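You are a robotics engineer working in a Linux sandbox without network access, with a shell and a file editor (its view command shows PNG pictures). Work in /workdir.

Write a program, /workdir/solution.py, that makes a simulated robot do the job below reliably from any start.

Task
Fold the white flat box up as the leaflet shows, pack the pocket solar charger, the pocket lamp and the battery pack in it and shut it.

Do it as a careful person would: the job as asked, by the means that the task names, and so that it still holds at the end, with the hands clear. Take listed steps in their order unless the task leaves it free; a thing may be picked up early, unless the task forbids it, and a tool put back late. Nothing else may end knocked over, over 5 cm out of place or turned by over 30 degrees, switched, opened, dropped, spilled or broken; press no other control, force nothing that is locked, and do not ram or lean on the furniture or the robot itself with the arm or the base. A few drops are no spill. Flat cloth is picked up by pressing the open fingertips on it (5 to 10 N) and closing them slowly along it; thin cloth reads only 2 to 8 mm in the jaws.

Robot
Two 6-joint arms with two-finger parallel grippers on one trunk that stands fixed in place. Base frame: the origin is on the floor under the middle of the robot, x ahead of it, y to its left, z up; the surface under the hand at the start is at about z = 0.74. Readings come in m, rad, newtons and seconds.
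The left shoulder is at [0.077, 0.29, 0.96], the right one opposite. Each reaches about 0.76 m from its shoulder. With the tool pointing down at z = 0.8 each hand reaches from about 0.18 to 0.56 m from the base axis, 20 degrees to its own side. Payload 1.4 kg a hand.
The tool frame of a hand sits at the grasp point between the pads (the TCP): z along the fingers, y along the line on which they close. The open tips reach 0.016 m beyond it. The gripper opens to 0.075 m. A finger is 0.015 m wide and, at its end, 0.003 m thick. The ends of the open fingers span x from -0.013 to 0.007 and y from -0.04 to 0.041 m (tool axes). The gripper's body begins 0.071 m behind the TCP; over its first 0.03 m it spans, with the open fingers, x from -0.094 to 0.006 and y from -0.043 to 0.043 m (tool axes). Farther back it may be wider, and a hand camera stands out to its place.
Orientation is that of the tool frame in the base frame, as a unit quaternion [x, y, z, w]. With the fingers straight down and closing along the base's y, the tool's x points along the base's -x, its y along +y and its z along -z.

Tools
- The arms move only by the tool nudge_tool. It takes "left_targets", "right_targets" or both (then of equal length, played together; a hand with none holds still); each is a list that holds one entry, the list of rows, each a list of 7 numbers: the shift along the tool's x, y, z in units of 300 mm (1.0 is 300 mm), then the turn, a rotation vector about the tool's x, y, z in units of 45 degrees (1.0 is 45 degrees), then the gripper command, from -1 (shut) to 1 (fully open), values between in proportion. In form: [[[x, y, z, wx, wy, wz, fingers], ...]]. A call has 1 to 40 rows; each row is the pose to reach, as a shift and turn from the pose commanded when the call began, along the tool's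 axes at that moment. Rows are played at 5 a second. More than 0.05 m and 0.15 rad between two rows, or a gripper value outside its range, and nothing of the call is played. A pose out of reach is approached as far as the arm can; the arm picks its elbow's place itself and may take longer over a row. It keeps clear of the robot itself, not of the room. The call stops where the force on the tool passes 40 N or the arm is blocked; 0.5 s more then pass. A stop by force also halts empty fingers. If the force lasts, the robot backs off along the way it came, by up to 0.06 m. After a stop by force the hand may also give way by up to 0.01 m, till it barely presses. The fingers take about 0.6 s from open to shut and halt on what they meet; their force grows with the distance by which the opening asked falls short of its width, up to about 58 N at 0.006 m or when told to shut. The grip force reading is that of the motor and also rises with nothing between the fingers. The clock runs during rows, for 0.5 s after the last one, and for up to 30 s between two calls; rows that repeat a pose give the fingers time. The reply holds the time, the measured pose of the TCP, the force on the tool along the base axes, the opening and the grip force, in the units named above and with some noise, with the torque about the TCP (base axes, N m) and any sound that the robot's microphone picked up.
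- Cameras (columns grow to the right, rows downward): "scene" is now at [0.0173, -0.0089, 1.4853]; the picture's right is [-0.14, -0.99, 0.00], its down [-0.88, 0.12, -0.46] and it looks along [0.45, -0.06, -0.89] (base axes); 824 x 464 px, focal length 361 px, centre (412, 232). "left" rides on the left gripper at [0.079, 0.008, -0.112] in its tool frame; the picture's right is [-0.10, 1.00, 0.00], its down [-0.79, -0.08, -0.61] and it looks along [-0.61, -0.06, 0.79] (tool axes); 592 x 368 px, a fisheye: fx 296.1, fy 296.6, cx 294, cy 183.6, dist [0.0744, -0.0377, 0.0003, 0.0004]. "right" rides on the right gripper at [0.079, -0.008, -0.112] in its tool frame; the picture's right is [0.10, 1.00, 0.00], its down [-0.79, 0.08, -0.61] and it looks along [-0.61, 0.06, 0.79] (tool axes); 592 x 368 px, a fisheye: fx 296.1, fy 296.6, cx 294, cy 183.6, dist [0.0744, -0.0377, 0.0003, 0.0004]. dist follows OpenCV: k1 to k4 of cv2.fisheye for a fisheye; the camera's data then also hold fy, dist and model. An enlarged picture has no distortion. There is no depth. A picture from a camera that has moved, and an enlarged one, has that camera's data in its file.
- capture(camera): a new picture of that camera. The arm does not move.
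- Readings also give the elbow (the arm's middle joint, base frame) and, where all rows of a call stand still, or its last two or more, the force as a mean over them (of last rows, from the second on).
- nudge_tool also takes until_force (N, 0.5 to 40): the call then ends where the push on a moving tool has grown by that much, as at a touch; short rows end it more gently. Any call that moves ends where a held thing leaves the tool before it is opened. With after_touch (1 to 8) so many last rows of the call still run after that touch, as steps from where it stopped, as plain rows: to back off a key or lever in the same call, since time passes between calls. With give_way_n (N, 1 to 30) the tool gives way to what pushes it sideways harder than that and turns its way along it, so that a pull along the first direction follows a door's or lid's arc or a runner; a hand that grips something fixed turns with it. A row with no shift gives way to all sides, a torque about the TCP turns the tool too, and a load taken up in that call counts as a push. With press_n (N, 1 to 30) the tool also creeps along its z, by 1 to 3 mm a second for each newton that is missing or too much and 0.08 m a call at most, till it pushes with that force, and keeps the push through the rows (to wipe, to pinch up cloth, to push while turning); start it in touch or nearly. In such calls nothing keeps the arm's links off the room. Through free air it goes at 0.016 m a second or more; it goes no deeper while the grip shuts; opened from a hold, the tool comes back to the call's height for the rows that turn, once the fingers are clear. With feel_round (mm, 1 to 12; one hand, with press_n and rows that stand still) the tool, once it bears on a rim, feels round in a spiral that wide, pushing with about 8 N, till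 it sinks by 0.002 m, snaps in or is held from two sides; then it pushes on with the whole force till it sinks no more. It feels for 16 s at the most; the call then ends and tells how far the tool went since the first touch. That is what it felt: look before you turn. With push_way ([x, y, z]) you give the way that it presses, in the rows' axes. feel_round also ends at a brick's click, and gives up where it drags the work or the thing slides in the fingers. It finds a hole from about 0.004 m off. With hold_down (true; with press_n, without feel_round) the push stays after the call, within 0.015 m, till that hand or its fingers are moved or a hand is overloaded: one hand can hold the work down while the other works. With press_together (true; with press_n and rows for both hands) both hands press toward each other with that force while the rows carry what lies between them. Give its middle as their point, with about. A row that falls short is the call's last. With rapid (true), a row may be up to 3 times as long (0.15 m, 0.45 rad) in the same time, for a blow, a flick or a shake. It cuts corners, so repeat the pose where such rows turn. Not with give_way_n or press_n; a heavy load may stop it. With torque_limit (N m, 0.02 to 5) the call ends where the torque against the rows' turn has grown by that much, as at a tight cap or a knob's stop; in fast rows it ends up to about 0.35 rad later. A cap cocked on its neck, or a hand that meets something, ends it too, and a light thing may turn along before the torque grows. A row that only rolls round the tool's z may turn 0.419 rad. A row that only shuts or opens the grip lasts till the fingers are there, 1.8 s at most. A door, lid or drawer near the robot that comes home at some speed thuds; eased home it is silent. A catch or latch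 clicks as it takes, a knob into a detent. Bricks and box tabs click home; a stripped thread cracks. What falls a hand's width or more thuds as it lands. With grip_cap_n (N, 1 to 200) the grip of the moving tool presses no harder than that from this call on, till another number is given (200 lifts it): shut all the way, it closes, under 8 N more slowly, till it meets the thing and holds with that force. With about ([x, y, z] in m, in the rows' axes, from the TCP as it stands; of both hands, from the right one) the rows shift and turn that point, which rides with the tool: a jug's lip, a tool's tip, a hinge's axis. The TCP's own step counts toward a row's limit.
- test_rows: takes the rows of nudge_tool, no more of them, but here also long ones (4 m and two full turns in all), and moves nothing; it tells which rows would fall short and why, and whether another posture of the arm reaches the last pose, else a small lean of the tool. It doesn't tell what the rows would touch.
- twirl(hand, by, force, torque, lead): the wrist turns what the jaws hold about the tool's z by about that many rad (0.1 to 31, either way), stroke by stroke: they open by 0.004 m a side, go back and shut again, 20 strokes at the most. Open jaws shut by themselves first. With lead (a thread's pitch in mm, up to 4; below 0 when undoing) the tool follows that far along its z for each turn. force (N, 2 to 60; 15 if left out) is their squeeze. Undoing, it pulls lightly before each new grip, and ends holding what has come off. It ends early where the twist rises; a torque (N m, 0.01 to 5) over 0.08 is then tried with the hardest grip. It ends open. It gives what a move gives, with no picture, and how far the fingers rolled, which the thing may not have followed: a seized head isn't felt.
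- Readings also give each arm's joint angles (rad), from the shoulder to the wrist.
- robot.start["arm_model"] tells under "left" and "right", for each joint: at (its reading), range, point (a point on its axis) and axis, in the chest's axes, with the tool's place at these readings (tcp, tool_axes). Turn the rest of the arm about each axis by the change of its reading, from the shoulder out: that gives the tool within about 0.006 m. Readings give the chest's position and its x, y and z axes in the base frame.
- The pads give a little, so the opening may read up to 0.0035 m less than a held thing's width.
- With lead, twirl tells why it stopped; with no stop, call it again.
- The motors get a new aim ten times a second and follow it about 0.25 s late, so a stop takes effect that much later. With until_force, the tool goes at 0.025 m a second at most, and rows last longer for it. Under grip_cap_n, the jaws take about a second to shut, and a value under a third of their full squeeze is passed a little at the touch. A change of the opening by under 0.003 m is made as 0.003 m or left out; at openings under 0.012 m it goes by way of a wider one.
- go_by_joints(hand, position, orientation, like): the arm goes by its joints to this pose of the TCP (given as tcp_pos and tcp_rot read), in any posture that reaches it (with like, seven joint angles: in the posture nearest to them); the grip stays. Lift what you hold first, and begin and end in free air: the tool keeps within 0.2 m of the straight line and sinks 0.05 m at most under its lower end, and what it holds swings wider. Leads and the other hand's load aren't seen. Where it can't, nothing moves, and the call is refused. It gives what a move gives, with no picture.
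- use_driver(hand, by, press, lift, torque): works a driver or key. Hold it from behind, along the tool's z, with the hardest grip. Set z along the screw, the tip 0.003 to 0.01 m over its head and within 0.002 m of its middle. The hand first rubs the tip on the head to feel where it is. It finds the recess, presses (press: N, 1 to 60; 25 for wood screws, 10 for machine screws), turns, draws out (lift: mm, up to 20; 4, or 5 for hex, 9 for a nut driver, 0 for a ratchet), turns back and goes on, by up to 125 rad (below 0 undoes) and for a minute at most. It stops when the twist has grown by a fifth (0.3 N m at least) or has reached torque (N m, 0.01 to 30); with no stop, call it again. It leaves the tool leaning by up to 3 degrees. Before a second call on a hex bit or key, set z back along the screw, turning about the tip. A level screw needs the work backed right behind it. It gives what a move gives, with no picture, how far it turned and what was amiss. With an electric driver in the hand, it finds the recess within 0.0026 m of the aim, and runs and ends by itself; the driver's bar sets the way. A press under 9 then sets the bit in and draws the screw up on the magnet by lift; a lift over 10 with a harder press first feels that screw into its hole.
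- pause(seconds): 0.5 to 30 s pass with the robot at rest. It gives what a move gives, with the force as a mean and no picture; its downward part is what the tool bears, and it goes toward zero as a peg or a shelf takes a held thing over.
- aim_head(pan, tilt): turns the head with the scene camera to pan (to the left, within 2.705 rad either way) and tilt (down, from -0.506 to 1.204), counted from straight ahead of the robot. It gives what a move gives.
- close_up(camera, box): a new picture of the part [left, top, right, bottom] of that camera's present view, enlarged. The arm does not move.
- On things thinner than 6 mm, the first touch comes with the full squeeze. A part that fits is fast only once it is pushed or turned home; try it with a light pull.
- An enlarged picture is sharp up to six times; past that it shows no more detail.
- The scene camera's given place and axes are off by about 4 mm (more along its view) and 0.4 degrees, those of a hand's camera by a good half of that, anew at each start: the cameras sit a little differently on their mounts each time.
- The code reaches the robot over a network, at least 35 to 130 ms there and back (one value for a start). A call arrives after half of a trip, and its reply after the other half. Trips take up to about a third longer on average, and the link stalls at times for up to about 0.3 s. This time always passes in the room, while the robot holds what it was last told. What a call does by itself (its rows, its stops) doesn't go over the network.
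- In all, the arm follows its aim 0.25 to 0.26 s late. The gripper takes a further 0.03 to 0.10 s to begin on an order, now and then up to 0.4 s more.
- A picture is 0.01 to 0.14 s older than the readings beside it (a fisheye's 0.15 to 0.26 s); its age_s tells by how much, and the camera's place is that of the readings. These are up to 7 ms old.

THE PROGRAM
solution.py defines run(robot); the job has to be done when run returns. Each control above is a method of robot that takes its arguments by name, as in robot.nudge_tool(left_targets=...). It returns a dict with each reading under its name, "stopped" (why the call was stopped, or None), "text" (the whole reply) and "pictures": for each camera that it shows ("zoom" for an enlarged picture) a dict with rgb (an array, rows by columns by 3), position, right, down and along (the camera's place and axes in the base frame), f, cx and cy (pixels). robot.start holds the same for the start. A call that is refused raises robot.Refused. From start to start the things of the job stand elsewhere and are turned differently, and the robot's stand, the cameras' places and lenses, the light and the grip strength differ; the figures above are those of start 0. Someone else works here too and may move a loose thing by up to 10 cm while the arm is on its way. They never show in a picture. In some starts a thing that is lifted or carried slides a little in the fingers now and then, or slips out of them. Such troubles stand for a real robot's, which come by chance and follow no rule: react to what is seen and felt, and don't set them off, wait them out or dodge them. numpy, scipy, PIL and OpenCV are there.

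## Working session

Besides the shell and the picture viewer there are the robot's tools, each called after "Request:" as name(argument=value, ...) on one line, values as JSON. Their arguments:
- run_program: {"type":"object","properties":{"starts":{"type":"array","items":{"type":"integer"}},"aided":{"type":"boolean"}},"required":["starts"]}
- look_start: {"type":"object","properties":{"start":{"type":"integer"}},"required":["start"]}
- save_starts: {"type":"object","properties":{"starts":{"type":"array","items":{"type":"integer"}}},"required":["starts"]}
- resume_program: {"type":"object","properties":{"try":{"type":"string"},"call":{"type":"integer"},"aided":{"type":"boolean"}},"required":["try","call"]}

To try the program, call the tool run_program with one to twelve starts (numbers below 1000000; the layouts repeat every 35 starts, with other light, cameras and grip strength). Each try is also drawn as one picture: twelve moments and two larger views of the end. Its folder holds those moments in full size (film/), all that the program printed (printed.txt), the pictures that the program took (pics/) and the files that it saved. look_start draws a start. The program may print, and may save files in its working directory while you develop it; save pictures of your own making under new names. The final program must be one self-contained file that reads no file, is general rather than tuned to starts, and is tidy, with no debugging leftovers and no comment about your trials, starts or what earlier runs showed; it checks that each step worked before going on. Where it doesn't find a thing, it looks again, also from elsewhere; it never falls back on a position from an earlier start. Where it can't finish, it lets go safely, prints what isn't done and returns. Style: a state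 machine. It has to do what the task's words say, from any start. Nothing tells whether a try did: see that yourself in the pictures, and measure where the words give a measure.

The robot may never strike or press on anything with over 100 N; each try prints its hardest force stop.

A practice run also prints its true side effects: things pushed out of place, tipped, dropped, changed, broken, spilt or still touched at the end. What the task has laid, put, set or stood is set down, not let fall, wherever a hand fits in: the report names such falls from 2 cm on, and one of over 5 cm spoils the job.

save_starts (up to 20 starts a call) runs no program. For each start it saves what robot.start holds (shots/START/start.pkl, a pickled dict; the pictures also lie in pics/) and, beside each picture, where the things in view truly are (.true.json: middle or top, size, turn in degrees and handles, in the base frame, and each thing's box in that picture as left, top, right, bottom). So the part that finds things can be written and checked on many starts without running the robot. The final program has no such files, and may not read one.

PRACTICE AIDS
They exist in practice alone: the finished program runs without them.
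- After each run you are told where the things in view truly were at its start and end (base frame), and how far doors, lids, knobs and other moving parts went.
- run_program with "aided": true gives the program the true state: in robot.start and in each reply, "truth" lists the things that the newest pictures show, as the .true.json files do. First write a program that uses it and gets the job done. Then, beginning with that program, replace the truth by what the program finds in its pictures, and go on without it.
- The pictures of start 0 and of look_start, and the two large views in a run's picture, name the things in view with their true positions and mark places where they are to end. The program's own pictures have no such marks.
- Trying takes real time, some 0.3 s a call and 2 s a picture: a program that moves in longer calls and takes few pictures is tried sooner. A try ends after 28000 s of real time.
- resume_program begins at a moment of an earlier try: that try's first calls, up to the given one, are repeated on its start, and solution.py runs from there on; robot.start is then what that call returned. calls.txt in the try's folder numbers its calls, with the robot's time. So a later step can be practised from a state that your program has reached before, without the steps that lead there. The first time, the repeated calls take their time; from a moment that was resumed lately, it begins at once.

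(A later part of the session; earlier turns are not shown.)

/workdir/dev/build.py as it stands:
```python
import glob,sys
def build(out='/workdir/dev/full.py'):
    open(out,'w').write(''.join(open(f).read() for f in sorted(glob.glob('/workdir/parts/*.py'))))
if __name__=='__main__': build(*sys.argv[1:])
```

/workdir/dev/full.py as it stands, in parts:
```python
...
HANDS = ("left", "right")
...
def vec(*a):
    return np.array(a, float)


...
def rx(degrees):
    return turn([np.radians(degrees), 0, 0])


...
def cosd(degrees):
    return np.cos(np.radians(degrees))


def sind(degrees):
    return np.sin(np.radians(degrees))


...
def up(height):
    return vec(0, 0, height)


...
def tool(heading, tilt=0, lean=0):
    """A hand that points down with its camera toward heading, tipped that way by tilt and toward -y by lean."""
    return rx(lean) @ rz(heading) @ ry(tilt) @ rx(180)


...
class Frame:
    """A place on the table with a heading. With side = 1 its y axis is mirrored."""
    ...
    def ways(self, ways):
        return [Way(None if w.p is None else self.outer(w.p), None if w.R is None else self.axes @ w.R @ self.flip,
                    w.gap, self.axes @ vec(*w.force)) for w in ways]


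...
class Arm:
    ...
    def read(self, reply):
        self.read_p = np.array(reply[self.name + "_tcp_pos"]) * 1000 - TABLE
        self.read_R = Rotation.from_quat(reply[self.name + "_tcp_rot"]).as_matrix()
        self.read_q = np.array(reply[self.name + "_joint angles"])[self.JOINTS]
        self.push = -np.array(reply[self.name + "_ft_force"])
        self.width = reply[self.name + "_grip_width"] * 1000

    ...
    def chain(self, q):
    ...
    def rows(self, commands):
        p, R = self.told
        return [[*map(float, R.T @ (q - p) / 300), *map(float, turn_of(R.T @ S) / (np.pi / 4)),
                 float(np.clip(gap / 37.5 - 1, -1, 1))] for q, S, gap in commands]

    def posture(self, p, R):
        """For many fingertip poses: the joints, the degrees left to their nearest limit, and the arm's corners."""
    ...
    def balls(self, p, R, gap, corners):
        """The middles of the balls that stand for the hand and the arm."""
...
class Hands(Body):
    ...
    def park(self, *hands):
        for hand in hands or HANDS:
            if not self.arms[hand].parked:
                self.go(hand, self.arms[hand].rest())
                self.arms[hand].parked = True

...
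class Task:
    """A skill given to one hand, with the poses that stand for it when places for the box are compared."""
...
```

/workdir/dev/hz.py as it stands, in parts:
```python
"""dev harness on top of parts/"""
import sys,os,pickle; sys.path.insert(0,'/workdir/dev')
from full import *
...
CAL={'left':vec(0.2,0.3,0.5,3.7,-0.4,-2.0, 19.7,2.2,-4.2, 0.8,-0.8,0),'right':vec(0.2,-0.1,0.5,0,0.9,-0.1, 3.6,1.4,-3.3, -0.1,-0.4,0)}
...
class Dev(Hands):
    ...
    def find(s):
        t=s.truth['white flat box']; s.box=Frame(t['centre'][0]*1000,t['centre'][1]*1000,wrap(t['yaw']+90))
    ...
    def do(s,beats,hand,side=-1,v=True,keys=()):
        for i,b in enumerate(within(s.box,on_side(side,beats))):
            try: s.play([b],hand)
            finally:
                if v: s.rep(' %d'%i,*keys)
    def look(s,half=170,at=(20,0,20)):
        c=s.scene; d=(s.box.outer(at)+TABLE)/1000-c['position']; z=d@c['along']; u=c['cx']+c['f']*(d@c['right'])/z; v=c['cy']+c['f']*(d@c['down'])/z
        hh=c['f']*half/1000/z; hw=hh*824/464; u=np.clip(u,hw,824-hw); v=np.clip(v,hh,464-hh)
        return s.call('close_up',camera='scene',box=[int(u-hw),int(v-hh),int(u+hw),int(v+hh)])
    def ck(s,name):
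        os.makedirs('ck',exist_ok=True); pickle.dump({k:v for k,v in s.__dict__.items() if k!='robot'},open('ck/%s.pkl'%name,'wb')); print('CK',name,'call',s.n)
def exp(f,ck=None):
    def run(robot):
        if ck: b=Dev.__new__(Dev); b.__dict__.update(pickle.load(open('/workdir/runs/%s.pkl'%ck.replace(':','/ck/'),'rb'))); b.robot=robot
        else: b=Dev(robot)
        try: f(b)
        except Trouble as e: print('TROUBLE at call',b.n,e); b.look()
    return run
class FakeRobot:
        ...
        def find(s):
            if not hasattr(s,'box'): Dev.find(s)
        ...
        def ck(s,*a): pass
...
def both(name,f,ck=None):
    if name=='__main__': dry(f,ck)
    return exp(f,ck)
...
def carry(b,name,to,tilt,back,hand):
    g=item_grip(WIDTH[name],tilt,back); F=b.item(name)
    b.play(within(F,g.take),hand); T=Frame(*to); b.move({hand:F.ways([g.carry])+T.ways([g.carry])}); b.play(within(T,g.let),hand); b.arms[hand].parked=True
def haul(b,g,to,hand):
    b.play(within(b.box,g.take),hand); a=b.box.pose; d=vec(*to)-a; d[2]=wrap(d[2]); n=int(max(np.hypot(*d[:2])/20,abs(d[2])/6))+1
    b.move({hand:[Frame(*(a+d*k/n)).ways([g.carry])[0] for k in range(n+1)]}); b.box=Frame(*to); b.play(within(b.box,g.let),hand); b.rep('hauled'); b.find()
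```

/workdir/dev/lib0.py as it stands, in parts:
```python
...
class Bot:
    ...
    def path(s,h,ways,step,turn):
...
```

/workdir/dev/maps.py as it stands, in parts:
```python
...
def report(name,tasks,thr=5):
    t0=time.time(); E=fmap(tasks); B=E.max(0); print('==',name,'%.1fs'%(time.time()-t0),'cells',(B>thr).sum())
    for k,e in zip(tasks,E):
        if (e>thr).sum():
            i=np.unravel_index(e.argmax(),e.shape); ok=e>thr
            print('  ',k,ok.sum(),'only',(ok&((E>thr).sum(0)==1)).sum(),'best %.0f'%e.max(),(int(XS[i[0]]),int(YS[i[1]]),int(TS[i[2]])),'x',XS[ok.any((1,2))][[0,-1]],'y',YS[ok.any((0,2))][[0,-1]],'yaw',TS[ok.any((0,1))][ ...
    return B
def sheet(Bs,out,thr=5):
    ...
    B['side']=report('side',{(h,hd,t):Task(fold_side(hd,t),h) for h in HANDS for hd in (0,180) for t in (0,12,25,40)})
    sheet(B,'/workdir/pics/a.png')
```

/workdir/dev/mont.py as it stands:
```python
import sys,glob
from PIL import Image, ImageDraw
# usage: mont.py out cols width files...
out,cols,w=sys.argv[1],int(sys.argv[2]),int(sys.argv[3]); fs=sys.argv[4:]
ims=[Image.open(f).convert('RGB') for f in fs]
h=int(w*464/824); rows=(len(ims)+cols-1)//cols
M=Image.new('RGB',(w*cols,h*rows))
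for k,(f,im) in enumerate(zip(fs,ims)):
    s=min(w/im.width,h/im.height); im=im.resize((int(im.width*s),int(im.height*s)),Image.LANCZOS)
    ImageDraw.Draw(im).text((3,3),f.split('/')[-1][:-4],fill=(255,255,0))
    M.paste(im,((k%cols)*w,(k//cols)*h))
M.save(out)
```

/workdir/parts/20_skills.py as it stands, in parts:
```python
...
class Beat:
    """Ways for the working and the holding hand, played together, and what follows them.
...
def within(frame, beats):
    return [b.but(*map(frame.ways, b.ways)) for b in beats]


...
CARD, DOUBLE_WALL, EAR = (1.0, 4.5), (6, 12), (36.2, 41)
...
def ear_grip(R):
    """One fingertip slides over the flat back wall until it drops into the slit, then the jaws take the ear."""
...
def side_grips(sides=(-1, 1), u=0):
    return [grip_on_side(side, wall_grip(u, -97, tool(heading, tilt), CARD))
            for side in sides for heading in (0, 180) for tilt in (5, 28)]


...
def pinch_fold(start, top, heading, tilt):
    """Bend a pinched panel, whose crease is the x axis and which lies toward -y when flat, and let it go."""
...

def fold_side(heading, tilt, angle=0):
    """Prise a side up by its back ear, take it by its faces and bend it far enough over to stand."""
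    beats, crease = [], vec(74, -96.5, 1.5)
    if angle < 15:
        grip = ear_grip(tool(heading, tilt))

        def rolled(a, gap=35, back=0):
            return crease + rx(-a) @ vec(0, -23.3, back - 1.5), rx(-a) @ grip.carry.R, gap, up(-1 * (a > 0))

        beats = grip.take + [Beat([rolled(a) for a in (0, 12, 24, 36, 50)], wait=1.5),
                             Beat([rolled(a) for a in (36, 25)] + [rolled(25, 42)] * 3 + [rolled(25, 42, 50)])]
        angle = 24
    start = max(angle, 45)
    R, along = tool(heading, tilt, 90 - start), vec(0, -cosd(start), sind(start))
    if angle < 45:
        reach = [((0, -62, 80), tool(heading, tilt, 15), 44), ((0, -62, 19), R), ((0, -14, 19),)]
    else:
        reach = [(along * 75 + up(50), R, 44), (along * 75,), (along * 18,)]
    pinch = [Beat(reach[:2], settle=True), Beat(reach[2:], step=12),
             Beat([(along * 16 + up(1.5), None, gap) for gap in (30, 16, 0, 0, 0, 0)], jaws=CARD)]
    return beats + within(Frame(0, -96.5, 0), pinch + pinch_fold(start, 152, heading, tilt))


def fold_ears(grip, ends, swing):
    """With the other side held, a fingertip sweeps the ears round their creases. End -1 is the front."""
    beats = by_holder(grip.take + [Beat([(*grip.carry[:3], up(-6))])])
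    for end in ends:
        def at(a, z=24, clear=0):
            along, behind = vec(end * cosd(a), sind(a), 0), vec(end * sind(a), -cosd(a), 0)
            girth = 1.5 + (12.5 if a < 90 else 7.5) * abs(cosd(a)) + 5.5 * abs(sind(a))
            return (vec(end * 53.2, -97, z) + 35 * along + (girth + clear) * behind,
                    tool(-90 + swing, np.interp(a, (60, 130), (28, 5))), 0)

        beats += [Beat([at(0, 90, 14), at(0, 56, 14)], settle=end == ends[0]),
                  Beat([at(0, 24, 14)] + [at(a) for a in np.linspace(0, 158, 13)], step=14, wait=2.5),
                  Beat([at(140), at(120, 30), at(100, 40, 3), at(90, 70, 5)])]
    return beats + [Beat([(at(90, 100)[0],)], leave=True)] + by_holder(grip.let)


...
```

```bash
cd /workdir; grep -n "^def " dev/sk.py; awk '/^def side/,/^def ear/' dev/sk.py | cut -c1-330; awk '/^def squeeze/,/^def [a-z]*\(/' dev/sk.py | head -20 | cut -c1-330
```

```text
2:def press(b,h,at,R,force,side=-1):
4:def leave(b,h,rise=75):
6:def park(b,h):
8:def side(b,s,push=13,top=16):
25:def ear(b,s,e,top=142,r=38,z=27,tilt=18):
35:def shift(b,h,name,to,width):
40:def carry(b,h,to,side,tilt=28,u=10,lift=0):
46:def hinge(F,u,v,yaw=0,side=-1):
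48:def tr(b,h,H,K,off=0):
50:def lift(b,h,H,L,P,K,tilt=0,to=33,G=22):
59:def follow(b,h,H,ways,f,K,limit=14):
64:def bend(b,h,H,L,F,K,top=18,amax=160,tilt=0,hold=6,lean=25):
72:def tipover(b,h,o,H,p,R,K,tilt=0,to=45,roll=1):
80:def squeeze(b,s,top=151,hold=4):
87:def hold(b,h,H,v,force=(0,-4,-20),z0=45,tilt=0):
89:def pinchfold(b,h,H,K,a0=45,top=120,rp=14,tilt=0,flip=0,home=None):
96:def pushover(b,h,H,K,top=158,N=28,tilt=0,flip=0,hold=5,vi=46,r=24):
105:def qe(b,h):
108:def haul(b,o,to,R=GRIP,at=(-53,-62)):
114:def let(b,o,dz=0):
116:def acquire(b,h,o,H,K,flip=0,tilt=0,lift=22,lean=45):
122:def settle(b,h):
124:def holdtop(b,F=15):
128:def setlid(b,K):
133:def shut(b,K,first=True):
144:def tiltlid(b,K):
151:def swing(b,h,H,H2,a,rp=14,flip=0,tilt=16):
155:def acquire(b,h,o,H,K,flip=0,tilt=0,lift=28,lean=42):
164:def pinchfold(b,h,H,K,a0=48,top=112,tilt=0,flip=0):
170:def pushover(b,h,H,K,top=158,N=28,tilt=0,flip=0,hold=5,vi=50,r=22):
179:def corner(bw,lid):
181:def vee(bw,lid,lean,g,F):
184:def tuck2(b,K,push=(-70,-58,-48,-42)):
195:def pack(b,h,name,v,width,tilt=0,u=8,back=6):
202:def sweep(b,K):
206:def raiselid(b,K,relax=0):
214:def raise2(b,K):
225:def tuck3(b,K,s=17):
240:def wideV(a,vi,F=2,Fv=0,g=62,roll=18,r=66,fu=0):
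243:def plate(a,v,Fv=0,F=0,roll=12): return (LP(a,62,v,18),turn(ER(a)*np.radians(roll))@ry(-10)@GRIP,0,EN(a)*F+vec(0,-Fv,0))
244:def liftlid(b,K):
251:def back(a,r=110,F=1.5,v=0): n=vec(-sind(a),0,cosd(a)); return (vec(56.5,v,1.5)+r*vec(cosd(a),0,sind(a))-n*5,SS(40),0,n*F)
252:def wingsin(b,K):
261:def tuck4(b,K,s=21):
271:def plate(a,v,Fv=0,F=0,roll=18): return (LP(a,62,v,18),turn(ER(a)*np.radians(roll))@ry(-22)@DOWN,0,EN(a)*F+vec(0,-Fv,0))
272:def tuck5(b,K,s=17,top=102,Fm=4):
284:def liftlid2(b,K):
293:def wingsin2(b,K):
298:def tuck4(b,K,s=21):
308:def tuck4(b,K,s=29):
318:def liftlid3(b,K,top=140):
328:def tuck4(b,K,s=24):
338:def eargrip(b,h,s,tilt=10,F=5,u=74,G=52,dv=0,dyaw=0):
345:def drag(b,h,s,p,R,to):
349:def eargrip(b,h,s,tilt=10,F=3,u=74,G=52,dv=0,dyaw=0):
def side(b,s,push=13,top=16):
    h=HAND[s]; k=h[0]+'s'; go=lambda w,**kw:b.go(h,w,s,**kw); R=rx(5)@DOWN
    go([((0,-152,100),R,0),((0,-152,10),)])
    go([((0,-152,-1),R,0,(0,0,-2)),((0,-143,-1),R,0,(0,1,-3)),((0,-141,-1),R,0,(0,5,-4)),((0,-139,-1),R,0,(0,push,-3))],step=4)
    lift=lambda z:((0,-92-np.sqrt(45**2-z*z),z),R,0,(0,push,2))
    go([lift(z) for z in (2,5,9,13,17)]); b.rep(h,'lift',k); z=17
    for i in range(4):
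        m=b.arms[h].tip()[2]-TABLE
        if m>21: break
        z+=1+0.3*(25-m); go([lift(z)]); b.rep(h,'lift',k)
    R=rx(40)@DOWN
    go([(),((0,-160,25),),((0,-155,8),R)]); b.rep(h,'off',k)
    go([((0,-152,0),R,0,(0,0,-1)),((0,-135,0),R,0,(0,2,-1)),((0,-125,18),R,0,(0,3,3))],step=6)
    def arc(a,f=4,r=33):
        n=vec(0,sind(a),cosd(a)); return (vec(0,-96.5-r*cosd(a),1.5+r*sind(a))-n*3.5,R,0,n*f)
    go([arc(a) for a in (60,75,90,105,120,135)]+[arc(150,8),arc(150,top),arc(150,top)],step=12); b.rep(h,'over',k,h[0]+'fe'); b.wait(6)
    go([arc(x,0) for x in (150,120,90)]+[((0,-130,35),),((0,-130,90),)],step=25); b.rep(h,'off',k,h[0]+'fe')
def ear(b,s,e,top=142,r=38,z=27,tilt=18):
def squeeze(b,s,top=151,hold=4):
```

View /workdir/runs/084_start63/film.png

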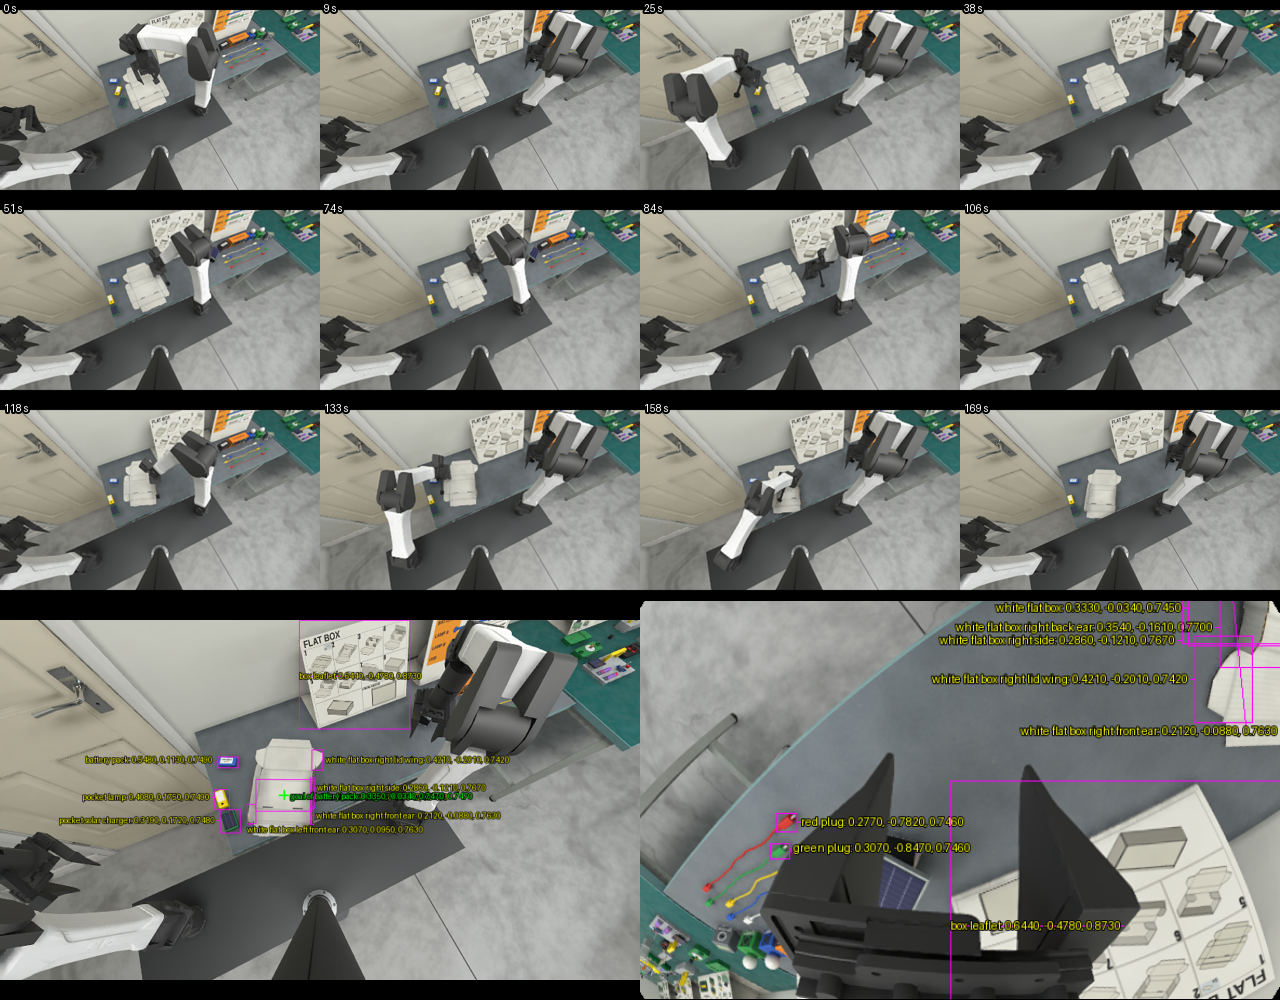

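```bash
cd /workdir; python3 - <<'E'
s=open('parts/20_skills.py').read()
a=s.index('def fold_side('); b=s.index('def fold_ears(')
s=s[:a]+'''def fold_side(heading, tilt, holder, angle=0):
    """With the floor held down, prise a side up by its back ear, take it by its faces and bend it well over."""
    floor, crease = vec(-30, 55, 3), vec(74, -96.5, 1.5)
    beats = [Beat((), [(floor + up(95), holder, 0), (floor + up(12),)], settle=True),
             Beat((), [(floor,), (floor, None, 0, up(-12))], step=4)]
    if angle < 14:
        grip = ear_grip(tool(heading, tilt))

        def rolled(a, gap=35, back=0):
            return crease + rx(-a) @ vec(0, -23.3, back - 1.5), rx(-a) @ grip.carry.R, gap, up(-1 * (a > 0))

        beats += grip.take + [Beat([rolled(a) for a in (0, 11, 22, 33, 44)], wait=1.5),
                              Beat([rolled(a) for a in (30, 18)] + [rolled(18, 42)] * 3 + [rolled(18, 42, 50)])]
        angle = 20
    start = max(angle, 45)
    R, along = tool(heading, tilt, 90 - start), vec(0, -cosd(start), sind(start))
    if angle < 45:
        reach = [((0, -64, 80), tool(heading, tilt, 15), 44), ((0, -64, 19), R), ((0, -14, 19),)]
    else:
        reach = [(along * 75 + up(50), R, 44), (along * 75,), (along * 18,)]
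    pinch = [Beat(reach[:2], settle=True), Beat(reach[2:], step=12),
             Beat([(along * 16 + up(1.5), None, gap) for gap in (30, 16, 0, 0, 0, 0)], jaws=CARD)]
    return (beats + within(Frame(0, -96.5, 0), pinch) + [Beat((), [(floor,), (floor + up(95),)], leave=True)]
            + within(Frame(0, -96.5, 0), pinch_fold(start, 153, heading, tilt)))


'''+s[b:]
open('parts/20_skills.py','w').write(s)
E
python3 dev/build.py; cd dev; cat > m2.py <<'E'
from maps import *
B={}
B['side']=report('side',{(h,hd,t,hh,ht,l):Task(fold_side(hd,t,tool(hh,ht,l)),h) for h in HANDS for hd in (0,180) for t in (8,22,36) for hh,ht,l in ((hd,8,-15),(hd,25,-15),(hd,40,-15),(90,15,0),(135,25,0),(45,25,0))})
sheet(B,'/workdir/pics/a.png')
E
python3 m2.py | grep -v "only [0-9] "
```

```text
== side 5.8s cells 1196
   ('left', 0, 8, 0, 8, -15) 58 only 13 best 9 (340, 120, 150) x [320 440] y [-40 220] yaw [140 170]
   ('left', 0, 22, 45, 25, 0) 230 only 18 best 11 (420, 160, 160) x [340 500] y [-120  220] yaw [-180  170]
   ('left', 0, 36, 0, 40, -15) 510 only 96 best 14 (540, 20, 160) x [340 580] y [-220  220] yaw [-180  170]
   ('right', 180, 8, 180, 8, -15) 65 only 30 best 11 (340, -140, 0) x [340 440] y [-240  -60] yaw [-10  20]
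   ('right', 180, 8, 180, 25, -15) 120 only 13 best 19 (380, -180, 0) x [340 460] y [-280  -20] yaw [-20  30]
   ('right', 180, 22, 180, 40, -15) 364 only 187 best 14 (380, -140, -10) x [360 540] y [-320   60] yaw [-30  40]
   ('right', 180, 36, 180, 40, -15) 60 only 44 best 6 (420, -20, 0) x [380 540] y [-260   60] yaw [-30  10]
```

```bash
cd /workdir; python3 - <<'E'
s=open('parts/20_skills.py').read()
s=s.replace('''        beats += grip.take + [Beat([rolled(a) for a in (0, 11, 22, 33, 44)], wait=1.5),
                              Beat([rolled(a) for a in (30, 18)] + [rolled(18, 42)] * 3 + [rolled(18, 42, 50)])]
''','''        beats = (grip.take + [Beat([rolled(a) for a in (0, 11, 22, 33, 44)], wait=1.5), Beat([rolled(30), rolled(16)])]
                 + beats + [Beat([rolled(16, 42)] * 3 + [rolled(16, 42, 50)])])
''').replace('"""With the floor held down, prise a side up by its back ear, take it by its faces and bend it well over."""','"""Prise a side up by its back ear, take it by its faces while the floor is held, and bend it well over."""')
open('parts/20_skills.py','w').write(s)
E
python3 dev/build.py; cd dev; python3 m2.py | grep -v "only [0-9] "
```

```text
== side 5.5s cells 1854
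   ('left', 0, 8, 135, 25, 0) 83 only 10 best 19 (380, 100, 160) x [280 440] y [-80 180] yaw [130 170]
   ('left', 0, 36, 0, 40, -15) 590 only 48 best 20 (380, -140, 140) x [340 580] y [-220  220] yaw [-180  170]
   ('right', 180, 8, 45, 25, 0) 210 only 15 best 20 (320, -80, 30) x [280 440] y [-240   40] yaw [-10  50]
   ('right', 180, 22, 45, 25, 0) 381 only 32 best 18 (360, -100, 0) x [300 480] y [-240  120] yaw [-10  50]
   ('right', 180, 36, 180, 40, -15) 686 only 51 best 20 (400, -220, 0) x [360 580] y [-300  160] yaw [-30  50]
   ('right', 180, 36, 45, 25, 0) 523 only 12 best 18 (480, -20, 20) x [320 520] y [-220  160] yaw [-10  50]
```

```bash
cd /workdir; python3 - <<'E'
s=open('parts/20_skills.py').read()
s=s.replace("def fold_side(heading, tilt, holder, angle=0):","def fold_side(heading, tilt, angle=0):").replace("[(floor + up(95), holder, 0), (floor + up(12),)]","[(floor + up(95), tool(heading, tilt + 4, -20), 0), (floor + up(12),)]")
open('parts/20_skills.py','w').write(s)
E
python3 dev/build.py
cat > solution.py <<'E'
import sys; sys.path.insert(0,'/workdir/dev')
from hz import *
def f(b):
    b.find()
    b.do(fold_side(180,22),'right',keys=('rs','rbe')); b.park(); b.look(); b.find()
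    haul(b,side_grips((-1,))[3],(420,-60,-10),'right'); b.park()
    b.do(fold_side(180,36),'left',1,keys=('ls','lbe')); b.park(); b.look(); b.find(); b.ck('sides')
run=both(__name__,f,'084_start63:flat')
E
python3 solution.py
```

```text
  ! call 41 left margin 46 x 4 [353.2 -40.2  26.4] [ 49.8  28.5 125.2 -13.8  98.4  58. ]
  ! call 66 right margin 25 x 1 [ 316.1 -145.   -41.2] [-33.6  28.6 150.4 -25.8  76.1 -44.5]
  ! call 73 left margin 4 x 83 [416.1   5.2  -2.5] [ 60.7  82.9  40.9  73.2 154.1  49.5]
dry end 75 seconds 130.8
```

Request:
resume_program(try="084_start63", call=31, aided=true)

```text
start 63: the program ran to its end; ended at 179 s after 58 calls; force stops 1, the hardest at 40 N; side effects: pk box is still touched; picture: runs/085_start63/film.png
truly, at the start (base frame, m): white flat box middle [0.378, -0.088, 0.741], turned -90.0 degrees; pocket solar charger middle [0.356, 0.105, 0.748], turned 56.0 degrees; white flat box inside top [0.38, -0.088, 0.743], turned -90.0 degrees; pocket lamp middle [0.453, 0.107, 0.749], turned -126.0 degrees; battery pack middle [0.548, 0.113, 0.749], turned -26.0 degrees; white flat box front wall middle [0.299, -0.088, 0.741], turned to -0.0 degrees (shut 90.0, open 0.0); white flat box wall top middle [0.273, -0.088, 0.741], turned to -0.0 degrees (shut 90.0, open 0.0); white flat box inner wall middle [0.248, -0.088, 0.741], turned to -0.0 degrees (shut 90.0, open 0.0); white flat box right front ear middle [0.297, -0.207, 0.741], turned to -0.0 degrees (shut 90.0, open 0.0); white flat box right side middle [0.378, -0.207, 0.741], turned to 0.0 degrees (shut 90.0, open 0.0); white flat box left front ear middle [0.297, 0.031, 0.741], turned to -0.0 degrees (shut 90.0, open 0.0); white flat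 box back wall middle [0.458, -0.088, 0.741], turned to -0.0 degrees (shut 90.0, open 0.0); white flat box left side middle [0.378, 0.031, 0.741], turned to 0.0 degrees (shut 90.0, open 0.0); white flat box right back ear middle [0.457, -0.207, 0.741], turned to 0.0 degrees (shut 90.0, open 0.0); white flat box left back ear middle [0.457, 0.031, 0.741], turned to 0.0 degrees (shut 90.0, open 0.0); white flat box lid middle [0.532, -0.088, 0.741], turned to -0.0 degrees (shut 90.0, open 0.0)
truly, at the end (base frame, m): white flat box middle [0.423, -0.056, 0.741], turned -99.0 degrees; pocket solar charger middle [0.319, 0.172, 0.748], turned 90.0 degrees; white flat box inside top [0.424, -0.057, 0.743], turned -99.0 degrees; pocket lamp middle [0.408, 0.175, 0.749], turned -90.0 degrees; battery pack middle [0.548, 0.113, 0.749], turned -26.0 degrees; white flat box left side middle [0.441, 0.06, 0.749], turned to 18.5 degrees (shut 90.0, open 0.0); white flat box right front ear middle [0.326, -0.147, 0.763], turned to -9.8 degrees (shut 90.0, open 0.0); white flat box right side middle [0.407, -0.155, 0.764], turned to 82.4 degrees (shut 90.0, open 0.0); white flat box front wall middle [0.344, -0.044, 0.742], turned to 0.3 degrees (shut 90.0, open 0.0); white flat box left front ear middle [0.36, 0.073, 0.749], turned to 0.5 degrees (shut 90.0, open 0.0); white flat box wall top middle [0.319, -0.04, 0.742], turned to -0.0 degrees (shut 90.0, open 0.0); white flat box left back ear middle [0.518, 0.048, 0.749], turned to 0.9 degrees (shut 90.0, open 0.0); white flat box inner wall middle [0.294, -0.036, 0.742], turned to -0.0 degrees (shut 90.0, open 0.0); white flat box right back ear middle [0.484, -0.171, 0.763], turned to -10.0 degrees (shut 90.0, open 0.0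); white flat box back wall middle [0.501, -0.068, 0.742], turned to 0.0 degrees (shut 90.0, open 0.0); white flat box left lid wing middle [0.593, 0.027, 0.742], turned to 1.4 degrees (shut 90.0, open 0.0)
truly, parts that move: white flat box front wall turns from 90 (shut) to 0 (open) degrees: -0 at the start, -0 to 0.6 on the way, 0.3 at the end; white flat box wall top turns from 90 (shut) to 0 (open) degrees: -0 at the start, -0 to -0 on the way, -0 at the end; white flat box inner wall turns from 90 (shut) to 0 (open) degrees: -0 at the start, -0 to -0 on the way, -0 at the end; white flat box right front ear turns from 90 (shut) to 0 (open) degrees: -0 at the start, -27.3 to -0 on the way, -9.8 at the end; white flat box right side turns from 90 (shut) to 0 (open) degrees: 0 at the start, 0 to 148.1 on the way, 82.4 at the end; white flat box left front ear turns from 90 (shut) to 0 (open) degrees: -0 at the start, -0 to 0.6 on the way, 0.5 at the end; white flat box back wall turns from 90 (shut) to 0 (open) degrees: -0 at the start, -0 to 0.6 on the way, 0 at the end; white flat box left side turns from 90 (shut) to 0 (open) degrees: 0 at the start, 0 to 45.1 on the way, 18.5 at the end
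 0 t69 r(73 -121 13) F(-0 -1 -0) w52.2 rs 1 rbe 0 
 1 t70 r(73 -120 3) F(-1 1 -4) w52.2 rs 1 rbe 0 
 2 t73 r(73 -135 0) F(-1 -2 -3) w52.2 rs 1 rbe 0 box (-0 -5 1) -1 0
 3 t75 r(71 -129 1) F(1 1 -4) w38.2 rs 0 rbe 0 box (-1 -9 1) -1 0
 4 t80 r(73 -115 16) F(1 2 -1) w38.2 rs 43 rbe 1 box (-0 -1 2) -1 0
 5 t81 r(74 -120 8) F(-2 -1 -1) w38.2 rs 16 rbe 0 box (1 -1 1) -1 0
 6 t88 l(-31 55 15) F(-0 -1 0) w0.0 r(74 -122 7) F(-1 -1 -0) w38.2 rs 16 rbe 0 box (1 -1 1) -1 0
 7 t90 l(-35 56 1) F(-1 2 -11) w0.0 r(74 -122 7) F(-1 1 -0) w38.2 rs 16 rbe 0 box (-0 -1 1) -1 0
 8 t92 l(-35 56 1) F(1 0 -11) w0.0 r(75 -107 53) F(1 1 -1) w42.2 rs 16 rbe 1 box (-0 -2 1) -1 0
 9 t95 l(-35 56 1) F(0 1 -12) w0.0 r(2 -161 19) F(0 -0 -1) w42.2 rs 16 rbe 1 box (-0 -2 1) -1 0
 10 t97 l(-35 56 1) F(1 1 -13) w0.0 r(0 -113 18) F(-1 1 0) w42.4 rs 20 rbe 1 box (-0 -2 1) -1 0
 11 t99 l(-35 56 1) F(-0 -0 -13) w0.0 r(2 -112 15) F(2 3 -4) w2.0 rs 46 rbe 1 box (-0 -1 1) -1 0
 12 t106 r(2 -110 15) F(1 2 -1) w2.0 rs 46 rbe 1 box (0 0 2) -1 0
 13 t112 r(1 -77 16) F(1 1 -3) w2.2 rs 148 rbe -28 box (-1 2 4) 0 1
 14 t116 r(-1 -96 100) F(0 1 1) w30.0 rs 83 rbe -10 box (-3 2 1) 0 0
hauled t136 r(2 -97 97) F(0 -0 2) w36.0 rfe -10 rs 83 ls 1 rbe -10 
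 0 t149 l(71 120 12) F(-2 2 1) w52.0 ls 1 lbe 1 
 1 t150 l(71 119 5) F(-0 0 -4) w52.0 ls 1 lbe 1 
 2 t153 l(73 128 4) F(-1 2 -3) w52.2 ls 1 lbe 1 
 3 t154 l(71 126 3) F(1 -0 -3) w38.2 ls 1 lbe -0 box (1 6 1) 1 0
 4 t159 l(72 114 20) F(0 -1 -2) w38.2 ls 45 lbe 1 box (2 3 1) 1 0
 5 t160 l(73 123 11) F(-0 2 -2) w38.2 ls 19 lbe -0 box (2 3 1) 1 0
 6 t169 l(73 123 11) F(1 -1 -1) w38.2 r(-29 -55 15) F(-1 -1 2) w0.0 ls 18 lbe -0 box (2 3 1) 1 0
 7 t171 l(73 123 11) F(-1 -0 -0) w38.2 r(-33 -58 1) F(1 -1 -12) w0.0 ls 18 lbe -0 box (2 3 1) 1 0
 8 t173 l(69 109 51) F(0 0 0) w42.2 r(-33 -58 1) F(1 0 -14) w0.0 ls 18 lbe 1 box (2 3 1) 1 0
 9 t177 l(-1 161 19) F(0 0 -0) w42.2 r(-33 -57 2) F(1 0 -14) w0.0 ls 18 lbe 1 box (2 3 1) 1 0
 STOP 87 stopped in row 3 (left hand): the force on the tool passed its limit at 40 N (the readings
 10 t179 l(0 133 19) F(-1 0 0) w42.2 r(-34 -58 1) F(0 -1 -12) w0.0 ls 18 lbe 1 box (2 3 1) 1 0
TROUBLE at call 88 out of reach, approached as far as the arm can: row 3 (row 3: the arm would meet the robot's body; short by 0.004 m and 0.017 rad)
```

```bash
cd /workdir; tail -5 runs/085_start63/calls.txt; ls runs/085_start63/film | tail -4; cat > dev/m3.py <<'E'
from maps import *
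a=ARMS['left']; c=CAL['left']; a.errors[:12]=np.r_[np.radians(c[:6]),c[6:9],np.radians(c[9:])]
F=Frame(421,-59,-10)
for v in (160,133,110):
    w=F.ways(Frame(0,0,0,1).ways([Way(vec(0,-v,19),tool(180,36,45),44)]))[0]
    q,m,co=a.posture(w.p,w.R); print(np.degrees(q),m); 
print(np.c_[a.balls(w.p,w.R,44,co),a.RADII]); print(np.degrees(a.limits))
E
cd dev; python3 m3.py
```

```text
85 175.9 s nudge_tool
86 176.7 s nudge_tool
87 177.8 s nudge_tool
88 179.0 s nudge_tool
89 179.0 s close_up
08_122s.png
09_136s.png
10_167s.png
11_179s.png
[ 12.2  36.9 134.2 -42.5  57.2  34.5] 40.796539009671186
[ 16.9  37.4 134.  -44.7  60.7  38.1] 40.987736980888634
[ 20.8  37.9 133.3 -46.   63.7  41. ] 41.65425781890224
[[442.5  69.4   8.1   9. ]
 [437.1  38.8  39.2   9. ]
 [436.1  88.6  25.9  15. ]
 [430.7  58.   57.   15. ]
 [421.1 112.6  78.   38. ]
 [460.2 124.7  96.7  38. ]
 [416.  147.7 111.7  33. ]
 [301.  117.   61.5  17. ]
 [348.8 131.8  84.3  10. ]
 [384.9 184.8 133.9  34. ]
 [417.8 172.1 176.1  34. ]
 [337.9 202.9 189.   42. ]
 [316.1 211.2 247.6  36. ]
 [294.3 219.6 306.2  40. ]
 [272.5 228.  364.8  45. ]
 [250.8 236.3 423.4  60. ]
 [205.  253.9 361.2  50. ]
 [159.3 271.5 298.9  50. ]
 [113.5 289.1 236.7  55. ]]
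[[-148.  173.]
 [ -88.  118.]
 [   2.  175.]
 [ -88.   88.]
 [   2.  178.]
 [-118.  118.]]
```

View /workdir/runs/085_start63/film.png

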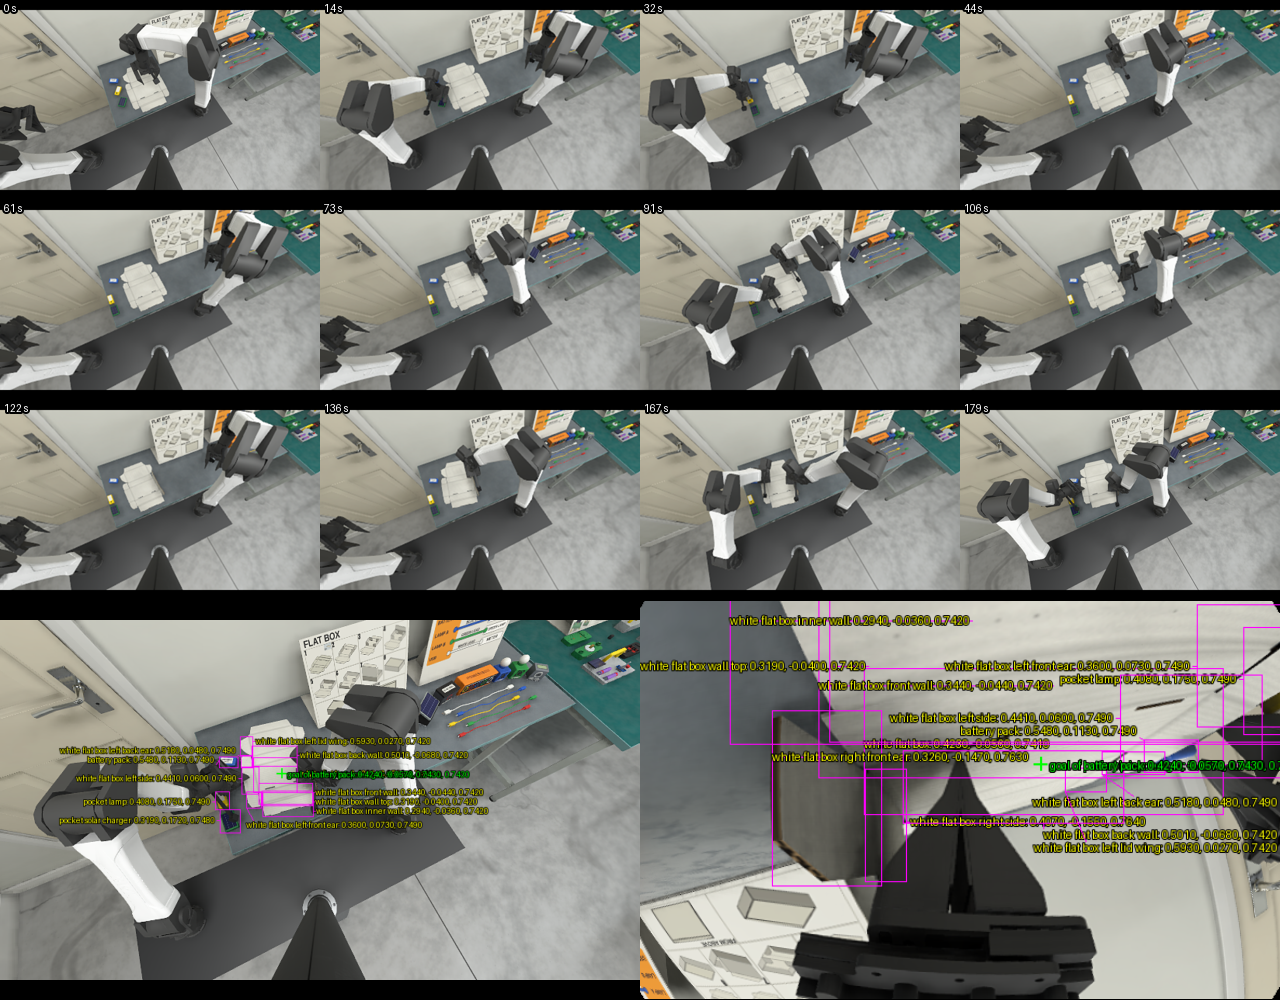

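```bash
cd /workdir; cat > solution.py <<'E'
import sys; sys.path.insert(0,'/workdir/dev')
from hz import *
import time
def f(b):
    a=b.arms['left']
    for q in ([12,37,134,-45,61,38],[12,37,134,-70,61,38],[12,37,134,-70,90,0],[12,37,134,-70,30,0]):
        q=np.radians(q); q[1]=np.radians(10)
        t=time.time(); r=b.robot.test_rows(left_targets=[a.rows([(*a.chain(q)[:2],50)])]); print(r['text'][:600], [k for k in r], time.time()-t)
    qs=[np.radians([12,10,134,j,61,38]) for j in range(0,-90,-10)]
    r=b.robot.test_rows(left_targets=[a.rows([(*a.chain(q)[:2],50) for q in qs])]); print(r['text'][:1200])
run=exp(f)
E
```

```text
(no output)
```

Request:
run_program(starts=[63], aided=true)

```text
start 63: the program ran to its end; ended at 0 s after 5 calls; force stops 0; side effects: none; picture: runs/086_start63/film.png
truly, at the start (base frame, m): white flat box middle [0.378, -0.088, 0.741], turned -90.0 degrees; pocket solar charger middle [0.356, 0.105, 0.748], turned 56.0 degrees; white flat box inside top [0.38, -0.088, 0.743], turned -90.0 degrees; pocket lamp middle [0.453, 0.107, 0.749], turned -126.0 degrees; battery pack middle [0.548, 0.113, 0.749], turned -26.0 degrees; white flat box front wall middle [0.299, -0.088, 0.741], turned to -0.0 degrees (shut 90.0, open 0.0); white flat box wall top middle [0.273, -0.088, 0.741], turned to -0.0 degrees (shut 90.0, open 0.0); white flat box inner wall middle [0.248, -0.088, 0.741], turned to -0.0 degrees (shut 90.0, open 0.0); white flat box right front ear middle [0.297, -0.207, 0.741], turned to -0.0 degrees (shut 90.0, open 0.0); white flat box right side middle [0.378, -0.207, 0.741], turned to 0.0 degrees (shut 90.0, open 0.0); white flat box left front ear middle [0.297, 0.031, 0.741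], turned to -0.0 degrees (shut 90.0, open 0.0); white flat box back wall middle [0.458, -0.088, 0.741], turned to -0.0 degrees (shut 90.0, open 0.0); white flat box left side middle [0.378, 0.031, 0.741], turned to 0.0 degrees (shut 90.0, open 0.0); white flat box right back ear middle [0.457, -0.207, 0.741], turned to 0.0 degrees (shut 90.0, open 0.0); white flat box left back ear middle [0.457, 0.031, 0.741], turned to 0.0 degrees (shut 90.0, open 0.0); white flat box lid middle [0.532, -0.088, 0.741], turned to -0.0 degrees (shut 90.0, open 0.0)
truly, at the end (base frame, m): white flat box middle [0.378, -0.088, 0.741], turned -90.0 degrees; pocket solar charger middle [0.356, 0.105, 0.748], turned 56.0 degrees; white flat box inside top [0.38, -0.088, 0.743], turned -90.0 degrees; pocket lamp middle [0.453, 0.107, 0.749], turned -126.0 degrees; battery pack middle [0.548, 0.113, 0.749], turned -26.0 degrees; white flat box front wall middle [0.299, -0.088, 0.741], turned to -0.0 degrees (shut 90.0, open 0.0); white flat box wall top middle [0.273, -0.088, 0.741], turned to -0.0 degrees (shut 90.0, open 0.0); white flat box inner wall middle [0.248, -0.088, 0.741], turned to -0.0 degrees (shut 90.0, open 0.0); white flat box right front ear middle [0.297, -0.207, 0.741], turned to -0.0 degrees (shut 90.0, open 0.0); white flat box right side middle [0.378, -0.207, 0.741], turned to 0.0 degrees (shut 90.0, open 0.0); white flat box left front ear middle [0.297, 0.031, 0.741], turned to -0.0 degrees (shut 90.0, open 0.0); white flat box back wall middle [0.458, -0.088, 0.741], turned to -0.0 degrees (shut 90.0, open 0.0); white flat box left side middle [0.378, 0.031, 0.741], turned to 0.0 degrees (shut 90.0, open 0.0); white flat box right back ear middle [0.457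, -0.207, 0.741], turned to 0.0 degrees (shut 90.0, open 0.0); white flat box left back ear middle [0.457, 0.031, 0.741], turned to 0.0 degrees (shut 90.0, open 0.0); white flat box lid middle [0.532, -0.088, 0.741], turned to -0.0 degrees (shut 90.0, open 0.0)
truly, parts that move: white flat box front wall turns from 90 (shut) to 0 (open) degrees: -0 at the start, -0 to -0 on the way, -0 at the end; white flat box wall top turns from 90 (shut) to 0 (open) degrees: -0 at the start, -0 to -0 on the way, -0 at the end; white flat box inner wall turns from 90 (shut) to 0 (open) degrees: -0 at the start, -0 to -0 on the way, -0 at the end; white flat box right front ear turns from 90 (shut) to 0 (open) degrees: -0 at the start, -0 to -0 on the way, -0 at the end; white flat box right side turns from 90 (shut) to 0 (open) degrees: 0 at the start, 0 to 0 on the way, 0 at the end; white flat box left front ear turns from 90 (shut) to 0 (open) degrees: -0 at the start, -0 to -0 on the way, -0 at the end; white flat box back wall turns from 90 (shut) to 0 (open) degrees: -0 at the start, -0 to -0 on the way, -0 at the end; white flat box left side turns from 90 (shut) to 0 (open) degrees: 0 at the start, 0 to 0 on the way, 0 at the end
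every row is in reach ['stopped', 'text', 'every row is in reach', 'truth', 'pictures'] 0.12130117416381836
every row is in reach ['stopped', 'text', 'every row is in reach', 'truth', 'pictures'] 0.09010100364685059
every row is in reach ['stopped', 'text', 'every row is in reach', 'truth', 'pictures'] 0.12529873847961426
every row is in reach ['stopped', 'text', 'every row is in reach', 'truth', 'pictures'] 0.10768437385559082
every row is in reach
```

```bash
cd /workdir; cat > solution.py <<'E'
import sys; sys.path.insert(0,'/workdir/dev')
from hz import *
def run(robot):
    print(robot.start['text'][:900])
    r=robot.pause(seconds=0.5); print(r['text'][:700])
    r=robot.capture(camera='left'); r=robot.close_up(camera='scene',box=[200,150,480,308])
E
sed -n 1,3p runs/085_start63/calls.txt
```

```text
1 3.0 s nudge_tool
2 9.4 s nudge_tool
3 9.4 s capture
```

Request:
resume_program(try="085_start63", call=87, aided=true)

```text
start 63: the program ran to its end; ended at 179 s after 3 calls; force stops 1, the hardest at 40 N; side effects: none; picture: runs/087_start63/film.png
truly, at the start (base frame, m): white flat box middle [0.378, -0.088, 0.741], turned -90.0 degrees; pocket solar charger middle [0.356, 0.105, 0.748], turned 56.0 degrees; white flat box inside top [0.38, -0.088, 0.743], turned -90.0 degrees; pocket lamp middle [0.453, 0.107, 0.749], turned -126.0 degrees; battery pack middle [0.548, 0.113, 0.749], turned -26.0 degrees; white flat box front wall middle [0.299, -0.088, 0.741], turned to -0.0 degrees (shut 90.0, open 0.0); white flat box wall top middle [0.273, -0.088, 0.741], turned to -0.0 degrees (shut 90.0, open 0.0); white flat box inner wall middle [0.248, -0.088, 0.741], turned to -0.0 degrees (shut 90.0, open 0.0); white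 flat box right front ear middle [0.297, -0.207, 0.741], turned to -0.0 degrees (shut 90.0, open 0.0); white flat box right side middle [0.378, -0.207, 0.741], turned to 0.0 degrees (shut 90.0, open 0.0); white flat box left front ear middle [0.297, 0.031, 0.741], turned to -0.0 degrees (shut 90.0, open 0.0); white flat box back wall middle [0.458, -0.088, 0.741], turned to -0.0 degrees (shut 90.0, open 0.0); white flat box left side middle [0.378, 0.031, 0.741], turned to 0.0 degrees (shut 90.0, open 0.0); white flat box right back ear middle [0.457, -0.207, 0.741], turned to 0.0 degrees (shut 90.0, open 0.0); white flat box left back ear middle [0.457, 0.031, 0.741], turned to 0.0 degrees (shut 90.0, open 0.0); white flat box lid middle [0.532, -0.088, 0.741], turned to -0.0 degrees (shut 90.0, open 0.0)
truly, at the end (base frame, m): white flat box middle [0.423, -0.056, 0.741], turned -99.0 degrees; pocket solar charger middle [0.319, 0.172, 0.748], turned 90.0 degrees; white flat box inside top [0.424, -0.057, 0.743], turned -99.0 degrees; pocket lamp middle [0.408, 0.175, 0.749], turned -90.0 degrees; battery pack middle [0.548, 0.113, 0.749], turned -26.0 degrees; white flat box left side middle [0.441, 0.06, 0.749], turned to 18.5 degrees (shut 90.0, open 0.0); white flat box right front ear middle [0.326, -0.147, 0.763], turned to -9.8 degrees (shut 90.0, open 0.0); white flat box right side middle [0.407, -0.155, 0.764], turned to 82.4 degrees (shut 90.0, open 0.0); white flat box front wall middle [0.344, -0.044, 0.742], turned to 0.3 degrees (shut 90.0, open 0.0); white flat box left front ear middle [0.36, 0.073, 0.749], turned to 0.5 degrees (shut 90.0, open 0.0); white flat box wall top middle [0.319, -0.04, 0.742], turned to -0.0 degrees (shut 90.0, open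 0.0); white flat box left back ear middle [0.518, 0.048, 0.749], turned to 0.9 degrees (shut 90.0, open 0.0); white flat box inner wall middle [0.294, -0.036, 0.742], turned to -0.0 degrees (shut 90.0, open 0.0); white flat box right back ear middle [0.484, -0.171, 0.763], turned to -10.0 degrees (shut 90.0, open 0.0); white flat box back wall middle [0.501, -0.068, 0.742], turned to 0.0 degrees (shut 90.0, open 0.0); white flat box left lid wing middle [0.593, 0.027, 0.742], turned to 1.4 degrees (shut 90.0, open 0.0)
truly, parts that move: white flat box front wall turns from 90 (shut) to 0 (open) degrees: -0 at the start, -0 to 0.6 on the way, 0.3 at the end; white flat box wall top turns from 90 (shut) to 0 (open) degrees: -0 at the start, -0 to -0 on the way, -0 at the end; white flat box inner wall turns from 90 (shut) to 0 (open) degrees: -0 at the start, -0 to -0 on the way, -0 at the end; white flat box right front ear turns from 90 (shut) to 0 (open) degrees: -0 at the start, -27.3 to -0 on the way, -9.8 at the end; white flat box right side turns from 90 (shut) to 0 (open) degrees: 0 at the start, 0 to 148.1 on the way, 82.4 at the end; white flat box left front ear turns from 90 (shut) to 0 (open) degrees: -0 at the start, -0 to 0.6 on the way, 0.5 at the end; white flat box back wall turns from 90 (shut) to 0 (open) degrees: -0 at the start, -0 to 0.6 on the way, 0 at the end; white flat box left side turns from 90 (shut) to 0 (open) degrees: 0 at the start, 0 to 45.1 on the way, 18.5 at the end
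clock: 177.8
left_tcp_pos: [0.4343, 0.0973, 0.7841]
left_tcp_rot: [-0.061, 0.87, -0.403, 0.277]
left_ft_force: [0.1, 0.5, -1.3]
left_wrist_torque: [-0.01, -0.02, -0.02]
left_grip_width: 0.0422
left_gripper_force: 0.1
left_joint angles: [0.234, 0.653, 0.0, 2.349, -0.768, 1.016, 0.649]
left_elbow: [0.2351, 0.2579, 1.1699]
right_tcp_pos: [0.3723, -0.1057, 0.7634]
right_tcp_rot: [0.145, 0.91, 0.151, 0.357]
right_ft_force: [-0.8, 0.5, -0.2]
right_wrist_torque: [0.05, -0.02, -0.01]
right_grip_width: 0.0
right_gripper_force: 45.1
right_joint angles: [0.581, 0.456, 0.0, 2.583, -0.665, 1.81, 0.799]
right_elbow: [0.174, -0.2252, 1.1969]
left joints allow a turn about the tool's z of: [2.793, -1.396]
chest position: [-0.0, 0.0001, 0.96]
chest axes: [[1.0, -0.0001, 0.0], [0.0001, 1.0, 0.0], [0.0, 0.0, 1.0]]
head pan, tilt: [-0.429, 1.201]
stops so far: 1, the hardest at 40 N
stopped in row 3 (left h
clock: 178.8
left_tcp_pos: [0.4342, 0.0976, 0.7837]
left_tcp_rot: [-0.061, 0.871, -0.402, 0.276]
left_ft_force: [0.1, 0.1, 0.4]
left_mean force: [0.14, -0.1, -0.11]
left_wrist_torque: [-0.03, -0.02, -0.04]
left_grip_width: 0.0422
left_gripper_force: 0.1
left_joint angles: [0.234, 0.653, 0.0, 2.349, -0.768, 1.016, 0.649]
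left_elbow: [0.236, 0.2579, 1.1699]
right_tcp_pos: [0.3685, -0.1078, 0.7602]
right_tcp_rot: [0.143, 0.915, 0.144, 0.349]
right_ft_force: [0.0, 0.0, 0.3]
right_mean force: [-0.15, -0.02, 0.21]
right_wrist_torque: [0.03, -0.04, -0.04]
right_grip_width: 0.0
right_gripper_force: 45.1
right_joint angles: [0.581, 0.456, 0.0, 2.583, -0.642, 1.81, 0.798]
right_elbow: [0.174, -0.2252,
```

```bash
cd /workdir; ls runs/087_start63/pics; python3 dev/mont.py pics/a.png 2 800 runs/087_start63/pics/*zoom.png runs/087_start63/pics/*[1-9]_left.png; grep -n -i "stopped\|row" runs/087_start63/printed.txt
```

```text
116_left.json
116_left.png
117_zoom.json
117_zoom.png
23:stopped in row 3 (left h
```

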